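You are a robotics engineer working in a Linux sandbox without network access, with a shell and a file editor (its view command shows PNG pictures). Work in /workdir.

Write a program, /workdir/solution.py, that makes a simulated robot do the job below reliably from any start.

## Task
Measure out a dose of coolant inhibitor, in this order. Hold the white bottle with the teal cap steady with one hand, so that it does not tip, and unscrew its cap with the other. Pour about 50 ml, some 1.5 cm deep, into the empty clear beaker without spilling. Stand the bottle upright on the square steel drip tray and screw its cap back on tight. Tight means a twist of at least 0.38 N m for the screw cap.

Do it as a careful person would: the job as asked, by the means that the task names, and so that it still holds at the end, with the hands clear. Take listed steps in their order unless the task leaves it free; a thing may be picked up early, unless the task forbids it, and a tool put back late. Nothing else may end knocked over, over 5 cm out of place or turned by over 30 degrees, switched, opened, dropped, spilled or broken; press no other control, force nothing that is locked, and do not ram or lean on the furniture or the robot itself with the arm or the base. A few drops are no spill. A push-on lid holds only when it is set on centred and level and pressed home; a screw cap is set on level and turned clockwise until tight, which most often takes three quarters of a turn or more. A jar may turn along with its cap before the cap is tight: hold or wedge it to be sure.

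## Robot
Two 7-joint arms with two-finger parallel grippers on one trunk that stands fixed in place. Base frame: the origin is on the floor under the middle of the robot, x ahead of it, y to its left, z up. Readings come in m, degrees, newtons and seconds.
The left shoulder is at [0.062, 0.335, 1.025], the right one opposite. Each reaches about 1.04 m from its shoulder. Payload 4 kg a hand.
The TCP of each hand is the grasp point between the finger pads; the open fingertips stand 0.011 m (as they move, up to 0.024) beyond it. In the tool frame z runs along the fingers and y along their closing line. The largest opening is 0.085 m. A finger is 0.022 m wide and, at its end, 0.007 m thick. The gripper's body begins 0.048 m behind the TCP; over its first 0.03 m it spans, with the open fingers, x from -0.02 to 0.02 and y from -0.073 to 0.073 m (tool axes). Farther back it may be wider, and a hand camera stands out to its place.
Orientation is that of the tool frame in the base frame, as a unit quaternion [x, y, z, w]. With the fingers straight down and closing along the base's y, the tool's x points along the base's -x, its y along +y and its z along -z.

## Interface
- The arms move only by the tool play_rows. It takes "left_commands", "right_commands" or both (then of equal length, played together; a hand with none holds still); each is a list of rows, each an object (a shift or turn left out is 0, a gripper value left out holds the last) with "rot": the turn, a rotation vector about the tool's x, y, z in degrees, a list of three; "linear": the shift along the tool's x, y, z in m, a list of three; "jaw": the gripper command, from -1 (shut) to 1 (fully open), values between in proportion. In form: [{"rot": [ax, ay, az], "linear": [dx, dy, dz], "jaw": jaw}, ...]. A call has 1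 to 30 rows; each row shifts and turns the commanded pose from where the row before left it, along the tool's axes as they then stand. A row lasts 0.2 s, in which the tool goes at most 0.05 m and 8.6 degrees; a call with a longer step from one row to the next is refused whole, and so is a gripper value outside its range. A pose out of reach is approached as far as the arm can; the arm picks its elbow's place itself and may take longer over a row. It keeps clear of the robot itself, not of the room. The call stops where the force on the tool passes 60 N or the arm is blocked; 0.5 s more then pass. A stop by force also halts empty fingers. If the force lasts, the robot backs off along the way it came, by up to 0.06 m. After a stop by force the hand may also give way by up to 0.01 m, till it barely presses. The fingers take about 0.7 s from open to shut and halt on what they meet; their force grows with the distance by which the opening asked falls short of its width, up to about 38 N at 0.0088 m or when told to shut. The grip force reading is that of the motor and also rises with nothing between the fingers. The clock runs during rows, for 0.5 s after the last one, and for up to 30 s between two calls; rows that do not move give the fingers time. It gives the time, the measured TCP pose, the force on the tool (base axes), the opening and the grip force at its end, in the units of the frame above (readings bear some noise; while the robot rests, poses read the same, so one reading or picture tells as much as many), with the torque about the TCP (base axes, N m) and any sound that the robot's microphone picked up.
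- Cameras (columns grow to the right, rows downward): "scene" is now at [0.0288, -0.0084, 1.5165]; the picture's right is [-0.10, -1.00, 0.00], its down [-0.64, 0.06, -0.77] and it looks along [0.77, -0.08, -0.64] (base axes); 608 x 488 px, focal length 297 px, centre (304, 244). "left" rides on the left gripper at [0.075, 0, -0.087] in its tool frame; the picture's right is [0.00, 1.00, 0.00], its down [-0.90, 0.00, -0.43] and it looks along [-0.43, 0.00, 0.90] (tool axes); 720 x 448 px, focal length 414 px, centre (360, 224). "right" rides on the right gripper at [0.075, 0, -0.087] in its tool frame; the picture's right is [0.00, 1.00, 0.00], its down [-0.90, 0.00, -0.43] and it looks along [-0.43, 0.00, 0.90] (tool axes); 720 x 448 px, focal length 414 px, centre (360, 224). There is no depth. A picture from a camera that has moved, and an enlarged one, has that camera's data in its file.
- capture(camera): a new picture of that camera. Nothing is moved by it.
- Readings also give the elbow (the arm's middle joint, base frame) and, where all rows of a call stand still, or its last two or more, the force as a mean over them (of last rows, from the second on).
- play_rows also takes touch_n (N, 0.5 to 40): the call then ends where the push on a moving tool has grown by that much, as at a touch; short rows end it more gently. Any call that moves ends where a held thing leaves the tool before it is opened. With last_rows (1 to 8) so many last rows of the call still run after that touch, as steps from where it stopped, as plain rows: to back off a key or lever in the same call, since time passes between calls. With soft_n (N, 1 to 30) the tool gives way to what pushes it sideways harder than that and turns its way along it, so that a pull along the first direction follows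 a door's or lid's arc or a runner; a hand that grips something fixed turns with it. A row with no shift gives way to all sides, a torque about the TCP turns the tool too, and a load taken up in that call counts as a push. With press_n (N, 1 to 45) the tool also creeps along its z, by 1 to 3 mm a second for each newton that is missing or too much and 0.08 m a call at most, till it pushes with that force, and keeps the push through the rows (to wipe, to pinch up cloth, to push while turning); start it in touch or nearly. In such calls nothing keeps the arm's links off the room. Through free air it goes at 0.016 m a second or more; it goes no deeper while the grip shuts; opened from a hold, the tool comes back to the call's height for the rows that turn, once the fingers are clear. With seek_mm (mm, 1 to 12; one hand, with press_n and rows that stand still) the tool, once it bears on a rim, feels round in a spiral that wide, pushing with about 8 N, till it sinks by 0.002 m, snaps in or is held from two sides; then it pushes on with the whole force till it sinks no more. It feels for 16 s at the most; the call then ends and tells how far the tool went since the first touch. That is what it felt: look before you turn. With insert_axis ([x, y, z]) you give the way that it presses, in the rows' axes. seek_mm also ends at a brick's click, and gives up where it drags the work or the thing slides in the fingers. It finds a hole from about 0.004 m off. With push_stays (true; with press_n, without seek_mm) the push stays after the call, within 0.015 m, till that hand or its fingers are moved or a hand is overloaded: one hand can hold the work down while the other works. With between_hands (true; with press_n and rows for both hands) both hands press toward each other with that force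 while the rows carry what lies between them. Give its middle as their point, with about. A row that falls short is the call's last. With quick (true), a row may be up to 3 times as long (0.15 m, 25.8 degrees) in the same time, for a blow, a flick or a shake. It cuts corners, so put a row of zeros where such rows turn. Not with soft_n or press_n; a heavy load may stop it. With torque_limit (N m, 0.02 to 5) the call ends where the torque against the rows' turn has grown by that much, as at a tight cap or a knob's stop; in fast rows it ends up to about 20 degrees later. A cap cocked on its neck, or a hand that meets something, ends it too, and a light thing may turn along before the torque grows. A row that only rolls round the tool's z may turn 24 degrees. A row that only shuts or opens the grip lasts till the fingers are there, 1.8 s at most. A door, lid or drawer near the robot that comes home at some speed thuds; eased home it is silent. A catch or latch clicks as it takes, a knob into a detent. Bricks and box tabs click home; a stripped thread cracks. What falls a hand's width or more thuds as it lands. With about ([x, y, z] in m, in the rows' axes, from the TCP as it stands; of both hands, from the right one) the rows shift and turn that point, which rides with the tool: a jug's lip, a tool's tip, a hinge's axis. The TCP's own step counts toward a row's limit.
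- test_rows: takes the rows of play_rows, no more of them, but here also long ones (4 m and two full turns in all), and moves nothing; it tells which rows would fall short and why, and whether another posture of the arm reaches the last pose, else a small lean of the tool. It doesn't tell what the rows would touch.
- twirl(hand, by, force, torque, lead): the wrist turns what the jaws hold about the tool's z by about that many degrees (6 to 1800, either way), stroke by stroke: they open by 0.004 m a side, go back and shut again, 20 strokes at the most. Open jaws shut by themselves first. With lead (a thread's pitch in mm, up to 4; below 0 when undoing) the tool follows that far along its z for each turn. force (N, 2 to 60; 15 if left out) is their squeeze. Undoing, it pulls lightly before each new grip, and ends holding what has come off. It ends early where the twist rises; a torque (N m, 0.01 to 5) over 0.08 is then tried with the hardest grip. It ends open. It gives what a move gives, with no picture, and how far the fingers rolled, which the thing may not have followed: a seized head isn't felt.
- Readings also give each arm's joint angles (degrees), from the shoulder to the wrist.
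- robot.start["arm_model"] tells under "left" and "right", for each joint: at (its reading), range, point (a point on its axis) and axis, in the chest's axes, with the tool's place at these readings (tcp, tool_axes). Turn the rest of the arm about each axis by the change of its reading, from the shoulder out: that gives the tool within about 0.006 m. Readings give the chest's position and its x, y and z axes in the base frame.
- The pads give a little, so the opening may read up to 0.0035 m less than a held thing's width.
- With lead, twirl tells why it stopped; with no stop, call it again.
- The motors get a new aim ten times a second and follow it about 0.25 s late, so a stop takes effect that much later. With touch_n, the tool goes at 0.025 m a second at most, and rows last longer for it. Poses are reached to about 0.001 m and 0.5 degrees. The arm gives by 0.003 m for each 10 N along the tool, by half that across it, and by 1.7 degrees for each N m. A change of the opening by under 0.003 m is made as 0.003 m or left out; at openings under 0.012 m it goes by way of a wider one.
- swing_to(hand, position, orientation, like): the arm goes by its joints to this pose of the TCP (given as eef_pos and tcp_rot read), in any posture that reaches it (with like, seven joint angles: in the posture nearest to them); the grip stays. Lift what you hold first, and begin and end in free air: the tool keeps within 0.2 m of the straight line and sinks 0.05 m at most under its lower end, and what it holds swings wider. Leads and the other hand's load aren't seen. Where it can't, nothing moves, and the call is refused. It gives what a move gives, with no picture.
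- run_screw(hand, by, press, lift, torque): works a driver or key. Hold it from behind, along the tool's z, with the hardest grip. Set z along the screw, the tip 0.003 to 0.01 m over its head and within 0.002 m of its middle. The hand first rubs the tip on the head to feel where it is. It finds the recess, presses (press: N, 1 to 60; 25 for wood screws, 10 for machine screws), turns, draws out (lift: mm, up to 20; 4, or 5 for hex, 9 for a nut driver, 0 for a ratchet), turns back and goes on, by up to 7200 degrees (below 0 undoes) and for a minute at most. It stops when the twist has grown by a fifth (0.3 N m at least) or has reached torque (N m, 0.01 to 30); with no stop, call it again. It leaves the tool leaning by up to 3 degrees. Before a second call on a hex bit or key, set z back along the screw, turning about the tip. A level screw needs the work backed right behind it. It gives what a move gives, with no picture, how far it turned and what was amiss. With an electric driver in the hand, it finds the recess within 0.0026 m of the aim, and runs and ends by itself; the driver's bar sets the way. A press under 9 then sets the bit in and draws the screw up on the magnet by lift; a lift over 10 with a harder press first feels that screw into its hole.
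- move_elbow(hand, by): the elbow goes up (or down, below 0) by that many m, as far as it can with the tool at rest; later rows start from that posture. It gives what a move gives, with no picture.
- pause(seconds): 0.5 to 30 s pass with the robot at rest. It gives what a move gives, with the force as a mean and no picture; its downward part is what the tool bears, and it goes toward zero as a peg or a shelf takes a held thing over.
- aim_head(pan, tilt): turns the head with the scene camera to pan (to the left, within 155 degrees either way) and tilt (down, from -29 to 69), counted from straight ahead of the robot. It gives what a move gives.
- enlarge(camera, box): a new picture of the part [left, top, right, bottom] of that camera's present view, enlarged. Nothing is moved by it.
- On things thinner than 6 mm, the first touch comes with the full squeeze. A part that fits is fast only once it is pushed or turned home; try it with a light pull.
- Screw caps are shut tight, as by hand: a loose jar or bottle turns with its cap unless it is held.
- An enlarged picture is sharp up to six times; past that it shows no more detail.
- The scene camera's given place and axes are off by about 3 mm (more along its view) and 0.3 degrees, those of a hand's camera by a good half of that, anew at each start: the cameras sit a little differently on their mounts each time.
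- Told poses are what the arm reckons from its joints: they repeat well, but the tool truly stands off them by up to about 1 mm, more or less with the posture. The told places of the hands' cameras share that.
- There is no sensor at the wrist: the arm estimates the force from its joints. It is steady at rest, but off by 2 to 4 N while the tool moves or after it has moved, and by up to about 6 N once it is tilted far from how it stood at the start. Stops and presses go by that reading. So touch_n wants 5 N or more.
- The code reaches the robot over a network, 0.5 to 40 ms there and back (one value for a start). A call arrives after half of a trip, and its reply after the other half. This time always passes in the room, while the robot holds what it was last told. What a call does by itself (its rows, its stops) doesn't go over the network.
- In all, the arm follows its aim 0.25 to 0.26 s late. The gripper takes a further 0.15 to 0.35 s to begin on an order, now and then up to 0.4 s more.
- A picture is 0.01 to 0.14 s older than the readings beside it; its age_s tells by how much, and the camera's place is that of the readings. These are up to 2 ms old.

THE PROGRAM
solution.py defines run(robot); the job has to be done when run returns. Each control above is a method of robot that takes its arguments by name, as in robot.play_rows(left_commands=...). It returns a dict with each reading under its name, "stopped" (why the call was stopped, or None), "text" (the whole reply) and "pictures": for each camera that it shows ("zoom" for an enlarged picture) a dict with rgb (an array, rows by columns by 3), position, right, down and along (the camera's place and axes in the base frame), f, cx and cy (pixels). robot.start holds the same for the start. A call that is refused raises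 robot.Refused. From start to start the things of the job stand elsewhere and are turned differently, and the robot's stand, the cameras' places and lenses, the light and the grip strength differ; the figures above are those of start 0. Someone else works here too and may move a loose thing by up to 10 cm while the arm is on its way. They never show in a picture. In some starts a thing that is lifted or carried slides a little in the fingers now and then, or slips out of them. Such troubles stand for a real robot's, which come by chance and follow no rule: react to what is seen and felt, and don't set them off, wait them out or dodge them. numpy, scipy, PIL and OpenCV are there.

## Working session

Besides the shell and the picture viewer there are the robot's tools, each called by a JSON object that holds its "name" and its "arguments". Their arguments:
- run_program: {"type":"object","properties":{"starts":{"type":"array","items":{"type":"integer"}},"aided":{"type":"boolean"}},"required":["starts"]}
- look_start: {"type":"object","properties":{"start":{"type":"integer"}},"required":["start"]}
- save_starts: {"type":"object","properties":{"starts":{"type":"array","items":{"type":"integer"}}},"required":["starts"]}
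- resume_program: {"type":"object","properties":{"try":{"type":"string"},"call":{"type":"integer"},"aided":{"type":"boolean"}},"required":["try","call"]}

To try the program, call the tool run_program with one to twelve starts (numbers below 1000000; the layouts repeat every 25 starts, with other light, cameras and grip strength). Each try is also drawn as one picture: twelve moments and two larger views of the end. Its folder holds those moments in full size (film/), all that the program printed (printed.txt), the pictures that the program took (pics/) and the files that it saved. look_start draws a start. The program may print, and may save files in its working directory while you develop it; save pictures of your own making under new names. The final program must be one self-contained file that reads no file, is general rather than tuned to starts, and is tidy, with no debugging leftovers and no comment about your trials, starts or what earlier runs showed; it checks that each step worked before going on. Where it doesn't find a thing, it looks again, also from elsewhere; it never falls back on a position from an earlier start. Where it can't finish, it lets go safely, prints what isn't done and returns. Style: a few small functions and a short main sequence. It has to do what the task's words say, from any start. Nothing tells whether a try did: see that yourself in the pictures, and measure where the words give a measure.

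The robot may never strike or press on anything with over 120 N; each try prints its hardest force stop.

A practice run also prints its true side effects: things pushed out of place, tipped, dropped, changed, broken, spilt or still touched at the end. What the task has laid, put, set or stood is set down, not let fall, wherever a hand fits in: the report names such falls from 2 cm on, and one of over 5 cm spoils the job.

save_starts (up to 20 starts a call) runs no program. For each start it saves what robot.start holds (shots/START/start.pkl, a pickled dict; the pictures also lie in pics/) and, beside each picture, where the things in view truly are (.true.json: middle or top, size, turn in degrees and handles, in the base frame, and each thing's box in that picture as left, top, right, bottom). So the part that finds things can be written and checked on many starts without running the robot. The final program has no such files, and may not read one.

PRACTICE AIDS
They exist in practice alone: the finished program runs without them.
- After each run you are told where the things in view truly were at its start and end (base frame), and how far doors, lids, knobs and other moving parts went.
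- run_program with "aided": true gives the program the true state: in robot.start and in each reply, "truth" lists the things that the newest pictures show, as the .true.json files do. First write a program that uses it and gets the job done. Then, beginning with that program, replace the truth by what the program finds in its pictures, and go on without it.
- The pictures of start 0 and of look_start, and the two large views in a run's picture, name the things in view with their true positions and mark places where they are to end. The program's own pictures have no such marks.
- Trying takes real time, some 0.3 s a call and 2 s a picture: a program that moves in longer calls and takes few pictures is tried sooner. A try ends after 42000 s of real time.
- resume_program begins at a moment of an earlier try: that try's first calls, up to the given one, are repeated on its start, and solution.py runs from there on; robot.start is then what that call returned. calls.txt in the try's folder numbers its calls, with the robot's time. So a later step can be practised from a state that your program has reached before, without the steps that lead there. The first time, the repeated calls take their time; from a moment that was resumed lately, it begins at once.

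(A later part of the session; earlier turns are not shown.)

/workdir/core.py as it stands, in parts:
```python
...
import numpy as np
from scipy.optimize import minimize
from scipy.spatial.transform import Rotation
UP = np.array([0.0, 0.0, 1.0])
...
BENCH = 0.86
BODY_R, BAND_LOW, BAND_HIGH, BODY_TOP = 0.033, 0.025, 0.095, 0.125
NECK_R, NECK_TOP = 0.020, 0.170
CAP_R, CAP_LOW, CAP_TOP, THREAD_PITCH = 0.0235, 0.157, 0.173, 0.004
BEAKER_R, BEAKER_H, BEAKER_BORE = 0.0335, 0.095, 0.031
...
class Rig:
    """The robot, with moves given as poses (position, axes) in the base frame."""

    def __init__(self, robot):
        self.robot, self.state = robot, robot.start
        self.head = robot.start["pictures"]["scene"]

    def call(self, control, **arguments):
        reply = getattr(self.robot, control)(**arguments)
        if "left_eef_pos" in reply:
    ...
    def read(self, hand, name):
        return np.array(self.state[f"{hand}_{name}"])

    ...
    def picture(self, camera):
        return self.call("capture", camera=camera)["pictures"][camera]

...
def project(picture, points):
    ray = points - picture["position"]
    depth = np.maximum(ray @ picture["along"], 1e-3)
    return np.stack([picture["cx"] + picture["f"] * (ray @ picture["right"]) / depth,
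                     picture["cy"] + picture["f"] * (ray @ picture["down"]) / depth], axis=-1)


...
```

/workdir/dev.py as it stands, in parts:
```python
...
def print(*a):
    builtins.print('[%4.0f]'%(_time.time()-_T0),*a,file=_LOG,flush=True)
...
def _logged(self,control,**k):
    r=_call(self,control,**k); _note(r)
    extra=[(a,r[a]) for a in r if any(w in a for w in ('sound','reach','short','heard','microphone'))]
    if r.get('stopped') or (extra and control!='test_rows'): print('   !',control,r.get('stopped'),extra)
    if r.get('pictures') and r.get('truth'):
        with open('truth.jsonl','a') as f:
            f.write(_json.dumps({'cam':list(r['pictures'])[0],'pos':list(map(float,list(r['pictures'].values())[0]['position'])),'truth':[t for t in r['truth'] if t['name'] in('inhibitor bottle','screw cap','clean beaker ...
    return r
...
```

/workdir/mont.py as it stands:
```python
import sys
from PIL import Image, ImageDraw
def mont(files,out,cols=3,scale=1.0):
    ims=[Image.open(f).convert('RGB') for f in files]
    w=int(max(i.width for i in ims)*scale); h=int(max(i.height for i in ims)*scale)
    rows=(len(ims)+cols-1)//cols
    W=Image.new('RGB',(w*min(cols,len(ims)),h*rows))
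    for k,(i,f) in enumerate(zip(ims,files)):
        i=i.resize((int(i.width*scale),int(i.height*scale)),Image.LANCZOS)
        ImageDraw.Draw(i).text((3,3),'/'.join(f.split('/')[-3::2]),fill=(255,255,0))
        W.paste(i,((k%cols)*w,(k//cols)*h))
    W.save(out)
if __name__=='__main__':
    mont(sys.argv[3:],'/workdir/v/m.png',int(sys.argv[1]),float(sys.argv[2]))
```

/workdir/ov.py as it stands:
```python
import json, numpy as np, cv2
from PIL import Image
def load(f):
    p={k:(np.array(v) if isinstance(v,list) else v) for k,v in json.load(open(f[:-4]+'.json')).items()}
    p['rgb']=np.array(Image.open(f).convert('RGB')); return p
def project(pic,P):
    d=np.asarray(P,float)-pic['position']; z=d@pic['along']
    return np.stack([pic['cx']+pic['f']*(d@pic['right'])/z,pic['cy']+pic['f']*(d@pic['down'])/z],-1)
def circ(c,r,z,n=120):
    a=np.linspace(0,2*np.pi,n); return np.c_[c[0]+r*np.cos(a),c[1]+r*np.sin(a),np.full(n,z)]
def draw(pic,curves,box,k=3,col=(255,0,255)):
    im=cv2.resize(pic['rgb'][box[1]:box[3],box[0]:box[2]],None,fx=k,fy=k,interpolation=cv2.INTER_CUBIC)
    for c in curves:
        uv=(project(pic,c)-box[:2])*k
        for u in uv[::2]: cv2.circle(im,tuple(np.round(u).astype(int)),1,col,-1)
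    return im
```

```bash
cd /workdir/runs; for d in 011* 012*; do echo $d $(stat -c %y $d/solution.py | cut -c12-19) $(stat -c %y $d/film | cut -c12-19) $(grep -a "\] az\|MOVED\|\] no " $d/log.txt | cut -c8-100) $(grep -a "in hand" $d/log.txt | sed 's/.*in hand//; s/ w .*//' | sed -n '1p;3p;5p') $(grep -a '!' $d/log.txt | grep -av "as much as was" | cut -c1-200); done
```

```text
011_start10 21:19:10 21:20:43 az 35 0.04588843378265363 [19.3 -0.3 -1.7] tilt 0 [12.4 -0.8 -3. ] tilt 4 [13.1 -1.2 -3.1] tilt 4
011_start12 21:18:16 21:19:52 az 30 0.042018059596391544 [19.6 -0.3 -2.9] tilt 0 [19.9 0.5 -2.9] tilt 0 [19.7 -0.2 -2.7] tilt 0
011_start13 21:18:17 21:19:51 az 40 0.024500899299077658 [19. -0.3 -3.4] tilt 0 [18.9 0.1 -3. ] tilt 0 [18.5 0. -2.8] tilt 0
011_start2 21:18:44 21:20:17 az 45 0.13163111594037333 [19.5 0.2 -3. ] tilt 0 [20.1 -0. -3.1] tilt 0 [19.5 -0.5 -3.2] tilt 0
011_start25 21:18:42 21:20:15 az -25 0.019724539367305165 [19.7 0.1 -3.4] tilt 0 [19.8 0.4 -3.2] tilt 0 [19.7 -0.7 -3.1] tilt 0
011_start3 21:19:12 21:20:45 az 30 0.025731455042245513 [19.6 -0.6 -2.9] tilt 0 [19.8 -0.1 -3.4] tilt 0 [19.4 -1.4 -3.3] tilt 0
011_start4 21:18:45 21:20:59 az 45 0.06301700461825298 [19.6 0.2 -2.8] tilt 0 [-93.7 -0.5 19.9] tilt 3 [-92.4 -1.8 1.3] tilt 6 [ 49] ! play_rows stopped in row 6 (right hand): the held thing left the tool; the commanded pose is now the measured one [] [ 70] ! play_rows stopped in row 4 (right hand): the arm was blocked; the commanded pose is now the measured one []
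011_start5 21:18:15 21:19:52 az 35 0.1838646378395161 [19.1 0.8 -3.1] tilt 0 [18.6 0.4 -2.4] tilt 0 [19. 0.3 -2.4] tilt 0
011_start6 21:18:15 21:19:52 az 25 0.08003095944463591 [19.5 1.4 -3.2] tilt 0 [-18.8 1.9 4.7] tilt 0 [-18.4 1.5 3.9] tilt 0
011_start7 21:18:43 21:20:16 az 35 0.07053124694883808 [19.3 0.4 -3.5] tilt 0 [-29.2 0.2 8.4] tilt 0 [-29.2 0.3 6.8] tilt 0
011_start9 21:19:12 21:20:41 az 40 0.13107228631274012 [19.8 -0.2 -3.3] tilt 0 [19. 0.2 -5.3] tilt 1 [15.3 0.1 -5.1] tilt 2
012_start14 21:21:52 21:23:03 az 30 0.07516872780987409 [19. 0.1 -2.7] tilt 0
012_start15 21:21:52 21:23:23 az 35 0.11540386889127949 [19.6 0.2 -3.4] tilt 0 [19.8 0.3 -3.3] tilt 0 [19.8 -0.1 -3.1] tilt 0
012_start16 21:21:26 21:22:57 az 50 0.12341133409030361 [19.1 -0.1 -3.1] tilt 0 [19.3 -0.1 -2.7] tilt 0 [19.2 0.2 -3. ] tilt 0
012_start18 21:21:26 21:22:56 az -20 0.022571405808975202 [19.7 0.1 -3.6] tilt 0 [19.3 0. -4.3] tilt 0 [19.3 -0.2 -4. ] tilt 0
012_start19 21:21:26 21:22:55 az 45 0.04706528920299362 [20.1 0.6 -3.2] tilt 0 [20. 0.4 -3.8] tilt 1 [19.6 0. -3. ] tilt 0
012_start20 21:21:53 21:23:25 az 30 0.030753801621929547 [18.5 -0.2 -3.5] tilt 0 [18.3 -0.5 -3.4] tilt 0 [16. -0.2 -4.9] tilt 1
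012_start21 21:21:27 21:22:57 az 30 0.02884842685643603 [20. 0. -2.6] tilt 0 [20. -0.3 -2.2] tilt 0 [16.1 -0.1 -3.2] tilt 3
012_start22 21:22:17 21:23:52 az 30 0.17970221378436954 [19.1 0.5 -3.6] tilt 0 [18.8 0.3 -3.8] tilt 0 [18.8 -0.6 -3.9] tilt 0
012_start23 21:22:18 21:23:49 az 40 0.1768175403210446 [18.6 1. -2.3] tilt 0 [18.4 0.4 -2.9] tilt 0 [18.8 0.6 -3. ] tilt 0
012_start24 21:21:53 21:23:25 az 40 0.1532689559664994 [18.7 0. -2.9] tilt 0 [19.1 0.4 -3.2] tilt 1 [18.8 0.7 -2.5] tilt 0
```

```bash
cd /workdir
cd runs; for d in 011_start4 011_start6 011_start7 011_start10 012_start21; do echo $d; grep -a "in hand" $d/log.txt | cut -c8-140 | sed 's/inhibitor bottle//'; done; python3 ../mont.py 4 0.6 012_start14/pics/*scene.png 011_start4/film/0[67]* $(ls 011_start7/pics/*right.png | tail -5 | head -3) $(ls 011_start10/pics/*right.png | tail -1)
```

```text
011_start4
grip t 28.6  [0.656, 0.005, 0.945] in hand [19.6  0.2 -2.8] tilt 0 w 0.0652 47.7
lift t 30.6  [0.662, 0.01, 0.945] in hand [-92.8   0.   24.2] tilt 0 w 0.0468 6.5
carry t 33.7  [0.712, 0.308, 0.951] in hand [-93.7  -0.5  19.9] tilt 3 w 0.0468 46.7
low t 35.5  [0.718, 0.309, 0.948] in hand [-92.4  -1.3   2.1] tilt 6 w 0.0464 46.7
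down t 36.8  [0.717, 0.309, 0.948] in hand [-92.4  -1.8   1.3] tilt 6 w 0.0464 46.4
011_start6
grip t 27.3  [0.742, -0.205, 0.945] in hand [19.5  1.4 -3.2] tilt 0 w 0.0662 47.7
lift t 29.1  [0.742, -0.205, 1.02] in hand [-19.3   0.8   4.1] tilt 0 w 0.0662 47.6
carry t 32.6  [0.649, 0.147, 1.028] in hand [-18.8   1.9   4.7] tilt 0 w 0.0662 47.7
low t 34.0  [0.649, 0.148, 0.953] in hand [-18.6   1.3   4.1] tilt 0 w 0.0662 47.4
down t 35.2  [0.649, 0.148, 0.953] in hand [-18.4   1.5   3.9] tilt 0 w 0.0659 46.7
011_start7
grip t 26.2  [0.66, -0.143, 0.945] in hand [19.3  0.4 -3.5] tilt 0 w 0.0663 51.6
lift t 28.5  [0.663, -0.142, 1.009] in hand [-29.7   0.6   8.5] tilt 0 w 0.066 50.8
carry t 31.5  [0.679, 0.146, 1.016] in hand [-29.2   0.2   8.4] tilt 0 w 0.066 50.1
low t 32.9  [0.679, 0.147, 0.953] in hand [-29.3   0.    7. ] tilt 0 w 0.066 51.2
down t 34.0  [0.68, 0.147, 0.953] in hand [-29.2   0.3   6.8] tilt 0 w 0.066 51.1
011_start10
grip t 29.2  [0.759, -0.074, 0.945] in hand [19.3 -0.3 -1.7] tilt 0 w 0.0655 47.1
lift t 31.0  [0.759, -0.073, 1.059] in hand [19.  -0.9 -2. ] tilt 0 w 0.0655 47.7
carry t 34.5  [0.68, 0.274, 1.06] in hand [12.4 -0.8 -3. ] tilt 4 w 0.0651 46.8
low t 35.9  [0.679, 0.274, 0.965] in hand [12.4 -0.4 -3.4] tilt 4 w 0.0651 46.3
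down t 37.5  [0.679, 0.274, 0.955] in hand [13.1 -1.2 -3.1] tilt 4 w 0.0651 46.9
012_start21
grip t 28.2  [0.755, -0.035, 0.945] in hand [20.   0.  -2.6] tilt 0 w 0.0655 43.7
lift t 29.9  [0.756, -0.034, 1.06] in hand [19.8 -0.  -2.3] tilt 0 w 0.0655 43.6
carry t 33.1  [0.744, 0.27, 1.065] in hand [20.  -0.3 -2.2] tilt 0 w 0.0655 43.2
low t 34.4  [0.744, 0.268, 0.969] in hand [16.2 -0.3 -4. ] tilt 3 w 0.0652 42.8
down t 36.4  [0.744, 0.268, 0.954] in hand [16.1 -0.1 -3.2] tilt 3 w 0.0652 42.4
```

View /workdir/v/m.png

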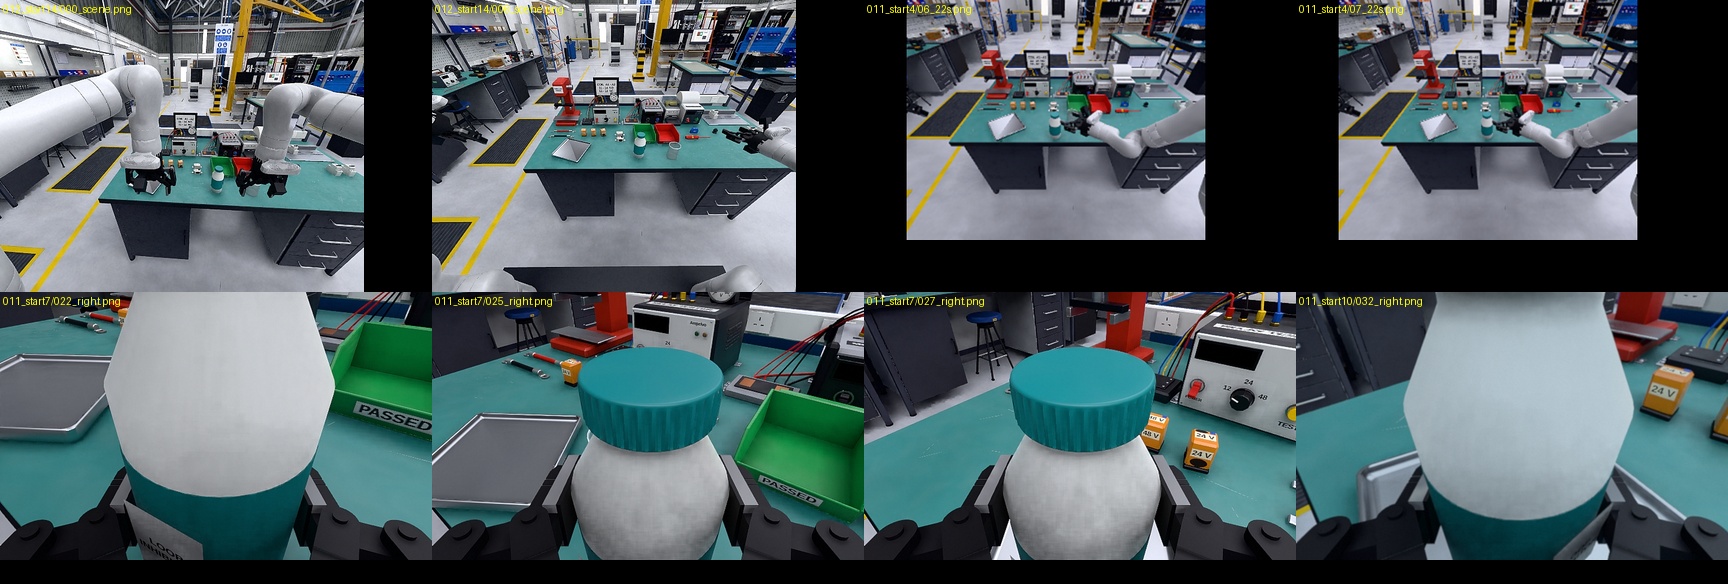

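```bash
cd /workdir; cat > see.py <<'E'


# ---------------------------------------------------------------- seeing: outlines fitted to pictures

def whiteness(picture):
    return np.log(picture["rgb"].min(axis=2) + np.float32(12))


def tealness(picture):
    red, green, blue = np.log(picture["rgb"] + np.float32(12)).transpose(2, 0, 1)
    return np.minimum(green, blue) - red


def sample(image, pixels):
    """The image's values at rows of pixels; NaN outside the picture."""
    return map_coordinates(image, [pixels[..., 1] - 0.5, pixels[..., 0] - 0.5], order=1, cval=np.nan)


class View:
    """One shade of a picture, probed across outlines at a given scale (m)."""

    def __init__(self, picture, shade, near, scale):
        self.picture = picture
        self.gap = max(scale * picture["f"] / np.linalg.norm(near - picture["position"]), 1.2)
        self.image = cv2.GaussianBlur(shade(picture), (0, 0), 0.55 * self.gap)

    def at(self, points):
        return sample(self.image, project(self.picture, points))

    def across(self, curves, gaps):
        """The shade beside the curves, so many gaps to their left as they run in the picture."""
        pixels = project(self.picture, curves)
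        left = np.gradient(pixels, axis=-2)[..., ::-1] * [1, -1]
        left *= self.gap / (np.linalg.norm(left, axis=-1, keepdims=True) + 1e-9)
        return [sample(self.image, pixels + g * left) for g in gaps]

    def edge(self, curves, full):
        """How much higher the shade is on the curves' left, as a share of a full step."""
        left, right = self.across(curves, (1, -1))
        return np.nan_to_num(np.tanh((left - right) / full)).mean(axis=-1)

    def ridge(self, curves, full):
        left, middle, right = self.across(curves, (2, 0, -2))
        return np.nan_to_num(np.tanh((middle - np.maximum(left, right)) / full)).mean(axis=-1)


class Round:
    """Trial poses of a round thing; angles round its axis count from the side that faces the camera."""

    def __init__(self, feet, axes, camera):
        self.feet, self.axes = feet[:, None], np.broadcast_to(axes, feet.shape)[:, None]
        sight = camera - self.feet
        self.eye_height = (sight * self.axes).sum(axis=-1)
        front = sight - self.eye_height[..., None] * self.axes
        self.eye_distance = np.linalg.norm(front, axis=-1)
        self.front = front / self.eye_distance[..., None]
        self.side = np.cross(self.axes, self.front)

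    def points(self, radius, height, angle):
        radius, height, angle = (np.atleast_1d(v)[..., None] for v in (radius, height, angle))
        return self.feet + height * self.axes + radius * (np.cos(angle) * self.front + np.sin(angle) * self.side)

    def arc(self, radius, height, start=0, end=351, count=40):
        return self.points(radius, height, np.radians(np.linspace(start, end, count)))

    def flanks(self, low, high, count=8):
        """The outline of the wall between two (radius, height), with the thing on its left."""
        radius, height = np.linspace(low, high, count).T
        slope = (low[0] - high[0]) / (high[1] - low[1])
        angle = np.arccos(np.clip((radius - slope * (self.eye_height - height)) / self.eye_distance, -1, 1))
        return self.points(radius, height, angle), self.points(radius, height, -angle)[:, ::-1]


def best_fit(score, guess, span, scale=0.004, finest=0.0006):
    """Search round the guess (all in m), coarse to fine; give the best values and their score."""
    best, span = np.array(guess, float), np.array(span, float)
    while True:
        steps = [np.linspace(-s, s, 2 * int(np.ceil(s / scale)) + 1) for s in span]
        trials = best + np.stack(np.meshgrid(*steps), axis=-1).reshape(-1, len(best))
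        scores = score(trials, max(scale, finest))
        best = trials[np.argmax(scores)]
        if scale < 0.3 * finest:
            return best, float(scores.max())
        span, scale = np.minimum(span, 1.5 * scale), scale / 2


def bottle_score(picture, bottle, scale, foot_seen=True):
    view = View(picture, whiteness, bottle.feet.mean(axis=(0, 1)) + UP * BAND_HIGH, scale)
    white = [*bottle.flanks((BODY_R, BAND_HIGH + 0.003), (BODY_R, BODY_TOP)),
             *bottle.flanks((BODY_R, BODY_TOP), (NECK_R + 0.003, NECK_LOW - 0.006))]
    parts = [view.edge(bottle.arc(BODY_R, BAND_HIGH, -55, 55, 20), 1.0), np.mean([view.edge(c, 0.5) for c in white], 0)]
    if foot_seen:
        parts.append(view.edge(bottle.arc(BODY_R, BAND_LOW, 55, -55, 20), 0.7))
    return np.mean(parts, axis=0)


def beaker_score(picture, beaker, scale):
    view = View(picture, whiteness, beaker.feet.mean(axis=(0, 1)), max(scale, 0.0012))
    return view.ridge(beaker.arc(BEAKER_R, BEAKER_H - 0.001), 0.15)


def standing(score, picture, near, span, scale=0.004):
    """The foot of a round thing that stands upright within the span of a point, and its score."""
    def scores(feet, scale):
        return score(picture, Round(feet, UP, picture["position"]), scale)
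    return best_fit(scores, near, [span, span, 0], scale)
E
sed -i 's/^from scipy.optimize import minimize/from scipy.ndimage import map_coordinates/; s/^NECK_R, NECK_TOP = 0.020, 0.170/NECK_R, NECK_LOW, NECK_TOP = 0.020, 0.155, 0.170/' core.py
cat > off.py <<'E'
import glob,json,time,sys,os
exec(open('/workdir/core.py').read()+open('/workdir/see.py').read())
from PIL import Image
from ov import load,draw
def pics(d):
    F=[f for f in sorted(glob.glob(d+'/pics/*.png')) if not os.path.basename(f).startswith('000')]
    T=[json.loads(l) for l in open(d+'/truth.jsonl')]
    assert len(F)==len(T),(d,len(F),len(T))
    known={}; out=[]
    for f,t in zip(F,T):
        for x in t['truth']: known[x['name']]=x
        out.append((f,t['cam'],dict(known)))
    return out
def foot(t): return np.array([t['centre'][0],t['centre'][1],t['foot_top_z'][0]])
RUNS=sorted(glob.glob('/workdir/runs/01[012]_*'))
E
cat > t1.py <<'E'
from off import *
for d in RUNS:
    P=pics(d); K=P[4][2]; line=d[-11:]
    for name,sc,s0 in (('inhibitor bottle',bottle_score,0.006),('clean beaker',beaker_score,0.0035)):
        t0=time.time()
        res=[standing(sc,load(P[1+i][0]),np.array([0.72,y,BENCH]),0.25,s0) for i,y in enumerate((0.38,0,-0.38))]
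        e=[(r[0]-foot(K[name]))[:2]*1e3 for r in res]; i=np.argmax([r[1] for r in res])
        false=[r[1] for r,x in zip(res,e) if np.linalg.norm(x)>20]
        line+=' | %s %.2f false %.2f %.1fs'%(np.round(e[i],1),res[i][1],max(false),time.time()-t0)
        r=standing(sc,load(P[4][0]),foot(K[name])+[0.005,0.005,0],0.02,0.003); line+=' R %s %.2f'%(np.round((r[0]-foot(K[name]))[:2]*1e3,1),r[1])
    print(line)
E
python3 t1.py
```

```text
/010_start1 | [14.2 -3.5] 0.71 false 0.27 0.7s R [6.1 1.8] 0.50 | [ 5.8 -3.1] 0.99 false -0.01 0.8s R [-23.7 -23.7] 0.00
010_start11 | [ 7. -6.] 0.71 false 0.20 0.5s R [3.1 0.8] 0.62 | [-4.3 -5.3] 0.99 false 0.01 0.7s R [-1.2 -1.2] 0.20
010_start17 | [10.3  6.3] 0.68 false 0.23 0.6s R [2.4 4.9] 0.64 | [1.9 1.5] 0.94 false -0.05 0.8s R [-23.7 -23.7] 0.00
/010_start8 | [ 0.3 -7.1] 0.72 false 0.19 0.6s R [4.  0.1] 0.61 | [-7.3 -3.8] 0.99 false -0.06 0.8s R [-5.1 -5.7] 0.03
011_start10 | [14.5 -6.1] 0.73 false 0.23 0.6s R [6.8 1.1] 0.62 | [ 3.1 -4.5] 0.88 false -0.03 0.7s R [-23.7 -23.7] 0.00
011_start12 | [16.8 -7.2] 0.71 false 0.27 0.6s R [5.4 2.6] 0.60 | [ 8.8 -5.5] 0.80 false 0.00 0.8s R [ 0.5 -1.8] 0.41
011_start13 | [0.2 1.4] 0.66 false 0.27 0.6s R [-0.9  3.3] 0.59 | [-9.8  3. ] 0.99 false -0.12 0.8s R [21.2  0.3] 0.03
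/011_start2 | [ 8. -1.] 0.68 false 0.28 0.6s R [3.2 4. ] 0.58 | [-2.3  0.1] 0.99 false -0.12 0.7s R [-23.7 -23.7] 0.00
011_start25 | [ 5.5 -2.9] 0.73 false 0.23 0.6s R [ 5.6 -1.2] 0.67 | [-3.6  0.2] 0.99 false -0.07 0.8s R [ 1.5 -0.2] 0.70
/011_start3 | [13.1  1.3] 0.68 false 0.28 0.5s R [4.6 1.9] 0.63 | [1.6 3.4] 0.99 false -0.10 0.7s R [-23.7 -23.7] 0.00
/011_start4 | [8.5 0.2] 0.66 false 0.18 0.6s R [1.5 1. ] 0.60 | [2.1 0.5] 0.96 false -0.05 0.8s R [ 0.6 -4.1] 0.33
/011_start5 | [16.4 -2.8] 0.70 false 0.25 0.6s R [4.4 4.2] 0.62 | [ 4.8 -2.4] 0.99 false -0.07 0.7s R [-23.7 -23.7] 0.00
/011_start6 | [ 5.9 -1.9] 0.77 false 0.18 0.5s R [3.7 4.1] 0.61 | [-4.8  2.3] 0.99 false -0.10 0.7s R [0.1 2.4] 0.32
/011_start7 | [ 2.2 -0.1] 0.68 false 0.20 0.6s R [3.6 3.3] 0.62 | [-7.7  2.1] 0.95 false 0.01 0.7s R [0.2 0.3] 0.72
/011_start9 | [ 4.3 -2.9] 0.69 false 0.35 0.6s R [3.5 1.2] 0.65 | [-3.9 -0.9] 0.98 false 0.01 0.8s R [-23.7 -23.7] 0.00
012_start14 | [5.  1.8] 0.77 false 0.16 0.6s R [2.  0.3] 0.65 | [-3.9  5.9] 0.99 false -0.02 0.8s R [ 9.1 20.3] 0.02
012_start15 | [ 9.4 -1.4] 0.67 false 0.28 0.5s R [ 2.8 -1.4] 0.62 | [ 0.1 -3.1] 0.96 false -0.02 0.7s R [-23.7 -23.7] 0.00
012_start16 | [2.8 4.2] 0.68 false 0.29 0.6s R [5.9 4.1] 0.61 | [-7.5  5.1] 0.99 false -0.01 0.7s R [-23.7 -23.7] 0.00
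012_start18 | [ 7.7 -7.5] 0.69 false 0.33 0.6s R [ 5.1 -1.6] 0.64 | [-0.6 -5.7] 0.99 false -0.13 0.8s R [ 0.4 -0.7] 0.79
012_start19 | [3.9 0.8] 0.66 false 0.32 0.6s R [4.3 2.9] 0.63 | [-2.4  1. ] 0.96 false -0.11 0.7s R [-8.9 22.1] 0.01
012_start20 | [12.8  2.8] 0.69 false 0.30 0.6s R [2.4 0.5] 0.64 | [ 2.3 -0.1] 0.67 false -0.03 0.8s R [-19.1  16.4] 0.00
012_start21 | [ 1.6 -1.4] 0.71 false 0.28 0.6s R [4.  1.2] 0.60 | [-9.1  0.6] 0.99 false -0.06 0.8s R [-23.7 -23.7] 0.00
012_start22 | [ 9.4 -2.4] 0.73 false 0.24 0.6s R [ 4.6 -0.2] 0.63 | [2.  0.9] 0.99 false 0.02 0.8s R [-23.7 -23.7] 0.00
012_start23 | [10.   4.1] 0.68 false 0.27 0.6s R [2.1 3.9] 0.60 | [-1.1  1.8] 0.99 false 0.04 0.7s R [-23.7 -23.7] 0.00
012_start24 | [ 0.2 -0.5] 0.70 false 0.22 0.6s R [2.8 3.5] 0.59 | [-6.4  0.6] 0.98 false 0.00 0.8s R [-23.7 -23.7] 0.00
```

```bash
cd /workdir && ls && cat core.py && cat see.py
```

```text
core.py
dev.py
e1.py
e2.py
e3.py
e4.py
e5.py
e6.py
kin.py
lib0.py
mont.py
off.py
ov.py
pics
runs
see.py
shots
solution.py
st.py
start0
t1.py
tab.py
v
"""Measure out a dose of inhibitor: the right hand holds and pours the bottle, the left works its cap."""
import cv2
import numpy as np
from scipy.ndimage import map_coordinates
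from scipy.spatial.transform import Rotation

UP = np.array([0.0, 0.0, 1.0])
SHOULDER = {"left": np.array([0.062, 0.335]), "right": np.array([0.062, -0.335])}

# The bench and the things on it (m); heights count from a thing's foot.
BENCH = 0.86
BODY_R, BAND_LOW, BAND_HIGH, BODY_TOP = 0.033, 0.025, 0.095, 0.125
NECK_R, NECK_LOW, NECK_TOP = 0.020, 0.155, 0.170
CAP_R, CAP_LOW, CAP_TOP, THREAD_PITCH = 0.0235, 0.157, 0.173, 0.004
BEAKER_R, BEAKER_H, BEAKER_BORE = 0.0335, 0.095, 0.031
TRAY_HALF, TRAY_FLOOR, TRAY_RIM = 0.10, 0.007, 0.018

GRIP_HEIGHT, BOTTLE_PITCH, CAP_PITCH = 0.065, 10, 60
CARRY_LIFT = 0.115


class Unfinished(Exception):
    """A step that could not be done."""


def heading(azimuth):
    return np.array([np.cos(np.radians(azimuth)), np.sin(np.radians(azimuth)), 0.0])


def bearing(vector):
    return np.degrees(np.arctan2(vector[1], vector[0]))


def turn(axis, degrees):
    return Rotation.from_rotvec(np.radians(degrees) * np.asarray(axis, float)).as_matrix()


def tool_axes(azimuth, pitch):
    """Fingers toward the azimuth and pitched down, closing level, camera on top."""
    z = heading(azimuth) * np.cos(np.radians(pitch)) - UP * np.sin(np.radians(pitch))
    y = heading(azimuth - 90)
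    return np.column_stack([np.cross(y, z), y, z])


class Rig:
    """The robot, with moves given as poses (position, axes) in the base frame."""

    def __init__(self, robot):
        self.robot, self.state = robot, robot.start
        self.head = robot.start["pictures"]["scene"]

    def call(self, control, **arguments):
        reply = getattr(self.robot, control)(**arguments)
        if "left_eef_pos" in reply:
            self.state = reply
        return reply

    def read(self, hand, name):
        return np.array(self.state[f"{hand}_{name}"])

    def pose(self, hand):
        return self.read(hand, "eef_pos"), Rotation.from_quat(self.read(hand, "tcp_rot")).as_matrix()

    def rows(self, hand, poses, step, degrees):
        position, axes = self.pose(hand)
        rows = []
        for goal, goal_axes in poses:
            spin = Rotation.from_matrix(axes.T @ goal_axes).as_rotvec(degrees=True)
            count = int(np.ceil(max(np.linalg.norm(goal - position) / step, np.linalg.norm(spin) / degrees, 1)))
            for _ in range(count):
                rows.append({"rot": list(spin / count), "linear": list(axes.T @ (goal - position) / count)})
                axes = axes @ Rotation.from_rotvec(spin / count, degrees=True).as_matrix()
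            position = goal
        return rows

    def move(self, hand, poses, step=0.035, degrees=7.5, **options):
        """Go through the poses; tell why the hand was stopped, or None."""
        rows = self.rows(hand, poses, step, degrees)
        for first in range(0, len(rows), 30):
            stopped = self.call("play_rows", **{f"{hand}_commands": rows[first:first + 30]}, **options)["stopped"]
            if stopped:
                return stopped
        return None

    def reaches(self, hand, poses):
        rows = self.rows(hand, poses, 0.3, 30)
        return "fall short" not in self.call("test_rows", **{f"{hand}_commands": rows})["text"]

    def jaw(self, hand, command):
        self.call("play_rows", **{f"{hand}_commands": [{"jaw": command}]})
        return float(self.read(hand, "gripper_width"))

    def picture(self, camera):
        return self.call("capture", camera=camera)["pictures"][camera]

    def close_up(self, point, radius):
        """An enlarged head picture of what lies within the radius round a point."""
        size = np.array(self.head["rgb"].shape[1::-1])
        half = radius * self.head["f"] / ((point - self.head["position"]) @ self.head["along"]) * size / size[1]
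        middle = np.clip(project(self.head, point), half, size - half)
        box = [int(v) for v in np.r_[middle - half, middle + half]]
        return self.call("enlarge", camera="scene", box=box)["pictures"]["zoom"]


def project(picture, points):
    ray = points - picture["position"]
    depth = np.maximum(ray @ picture["along"], 1e-3)
    return np.stack([picture["cx"] + picture["f"] * (ray @ picture["right"]) / depth,
                     picture["cy"] + picture["f"] * (ray @ picture["down"]) / depth], axis=-1)


PARK = {"left": (np.array([0.45, 0.52, 1.20]), tool_axes(-10, CAP_PITCH), [10, 0, 45, 90, -15, 72, 35]),
        "right": (np.array([0.58, -0.56, 1.15]), tool_axes(10, BOTTLE_PITCH), [-75, 35, -45, 120, 45, -35, -10])}


def park(rig, hand):
    position, axes, joints = PARK[hand]
    rig.call("swing_to", hand=hand, position=list(position), like=joints,
             orientation=list(Rotation.from_matrix(axes).as_quat()))


def side_grip(foot, azimuth, back=0.0, lift=0.0):
    """The pose of the hand that holds a bottle standing on this foot."""
    axes = tool_axes(azimuth, BOTTLE_PITCH)
    return foot + UP * (GRIP_HEIGHT + lift) - back * axes[:, 2], axes


def hand_gap(foot, azimuth, beaker):
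    """The room that the open hand, coming in at this azimuth, leaves to the beaker."""
    outline = [(0.0, 0.056)] + [(s, 0.076) for s in np.arange(0.04, 0.18, 0.02)] + \
              [(s, 0.05) for s in np.arange(0.2, 0.44, 0.03)]
    return min(np.linalg.norm((foot - s * heading(azimuth) - beaker)[:2]) - r for s, r in outline) - BEAKER_R


def grip_azimuths(foot, beaker):
    """Ways in for the bottle's hand, best first: clear of the beaker, then easy for the arm."""
    easy = bearing(foot[:2] - SHOULDER["right"]) + 15
    ways = [a for a in np.arange(-45, 91, 5) if hand_gap(foot, a, beaker) > 0.004]
    return sorted(ways, key=lambda a: abs(a - easy) - 3000 * min(hand_gap(foot, a, beaker), 0.025))


# ---------------------------------------------------------------- seeing: outlines fitted to pictures

def whiteness(picture):
    return np.log(picture["rgb"].min(axis=2) + np.float32(12))


def tealness(picture):
    red, green, blue = np.log(picture["rgb"] + np.float32(12)).transpose(2, 0, 1)
    return np.minimum(green, blue) - red


def sample(image, pixels):
    """The image's values at rows of pixels; NaN outside the picture."""
    return map_coordinates(image, [pixels[..., 1] - 0.5, pixels[..., 0] - 0.5], order=1, cval=np.nan)


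class View:
    """One shade of a picture, probed across outlines at a given scale (m)."""

    def __init__(self, picture, shade, near, scale):
        self.picture = picture
        self.gap = max(scale * picture["f"] / np.linalg.norm(near - picture["position"]), 1.2)
        self.image = cv2.GaussianBlur(shade(picture), (0, 0), 0.55 * self.gap)

    def at(self, points):
        return sample(self.image, project(self.picture, points))

    def across(self, curves, gaps):
        """The shade beside the curves, so many gaps to their left as they run in the picture."""
        pixels = project(self.picture, curves)
        left = np.gradient(pixels, axis=-2)[..., ::-1] * [1, -1]
        left *= self.gap / (np.linalg.norm(left, axis=-1, keepdims=True) + 1e-9)
        return [sample(self.image, pixels + g * left) for g in gaps]

    def edge(self, curves, full):
        """How much higher the shade is on the curves' left, as a share of a full step."""
        left, right = self.across(curves, (1, -1))
        return np.nan_to_num(np.tanh((left - right) / full)).mean(axis=-1)

    def ridge(self, curves, full):
        left, middle, right = self.across(curves, (2, 0, -2))
        return np.nan_to_num(np.tanh((middle - np.maximum(left, right)) / full)).mean(axis=-1)


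class Round:
    """Trial poses of a round thing; angles round its axis count from the side that faces the camera."""

    def __init__(self, feet, axes, camera):
        self.feet, self.axes = feet[:, None], np.broadcast_to(axes, feet.shape)[:, None]
        sight = camera - self.feet
        self.eye_height = (sight * self.axes).sum(axis=-1)
        front = sight - self.eye_height[..., None] * self.axes
        self.eye_distance = np.linalg.norm(front, axis=-1)
        self.front = front / self.eye_distance[..., None]
        self.side = np.cross(self.axes, self.front)

    def points(self, radius, height, angle):
        radius, height, angle = (np.atleast_1d(v)[..., None] for v in (radius, height, angle))
        return self.feet + height * self.axes + radius * (np.cos(angle) * self.front + np.sin(angle) * self.side)

    def arc(self, radius, height, start=0, end=351, count=40):
        return self.points(radius, height, np.radians(np.linspace(start, end, count)))

    def flanks(self, low, high, count=8):
        """The outline of the wall between two (radius, height), with the thing on its left."""
        radius, height = np.linspace(low, high, count).T
        slope = (low[0] - high[0]) / (high[1] - low[1])
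        angle = np.arccos(np.clip((radius - slope * (self.eye_height - height)) / self.eye_distance, -1, 1))
        return self.points(radius, height, angle), self.points(radius, height, -angle)[:, ::-1]


def best_fit(score, guess, span, scale=0.004, finest=0.0006):
    """Search round the guess (all in m), coarse to fine; give the best values and their score."""
    best, span = np.array(guess, float), np.array(span, float)
    while True:
        steps = [np.linspace(-s, s, 2 * int(np.ceil(s / scale)) + 1) for s in span]
        trials = best + np.stack(np.meshgrid(*steps), axis=-1).reshape(-1, len(best))
        scores = score(trials, max(scale, finest))
        best = trials[np.argmax(scores)]
        if scale < 0.3 * finest:
            return best, float(scores.max())
        span, scale = np.minimum(span, 1.5 * scale), scale / 2


def bottle_score(picture, bottle, scale, foot_seen=True):
    view = View(picture, whiteness, bottle.feet.mean(axis=(0, 1)) + UP * BAND_HIGH, scale)
    white = [*bottle.flanks((BODY_R, BAND_HIGH + 0.003), (BODY_R, BODY_TOP)),
             *bottle.flanks((BODY_R, BODY_TOP), (NECK_R + 0.003, NECK_LOW - 0.006))]
    parts = [view.edge(bottle.arc(BODY_R, BAND_HIGH, -55, 55, 20), 1.0), np.mean([view.edge(c, 0.5) for c in white], 0)]
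    if foot_seen:
        parts.append(view.edge(bottle.arc(BODY_R, BAND_LOW, 55, -55, 20), 0.7))
    return np.mean(parts, axis=0)


def beaker_score(picture, beaker, scale):
    view = View(picture, whiteness, beaker.feet.mean(axis=(0, 1)), max(scale, 0.0012))
    return view.ridge(beaker.arc(BEAKER_R, BEAKER_H - 0.001), 0.15)


def standing(score, picture, near, span, scale=0.004):
    """The foot of a round thing that stands upright within the span of a point, and its score."""
    def scores(feet, scale):
        return score(picture, Round(feet, UP, picture["position"]), scale)
    return best_fit(scores, near, [span, span, 0], scale)
```

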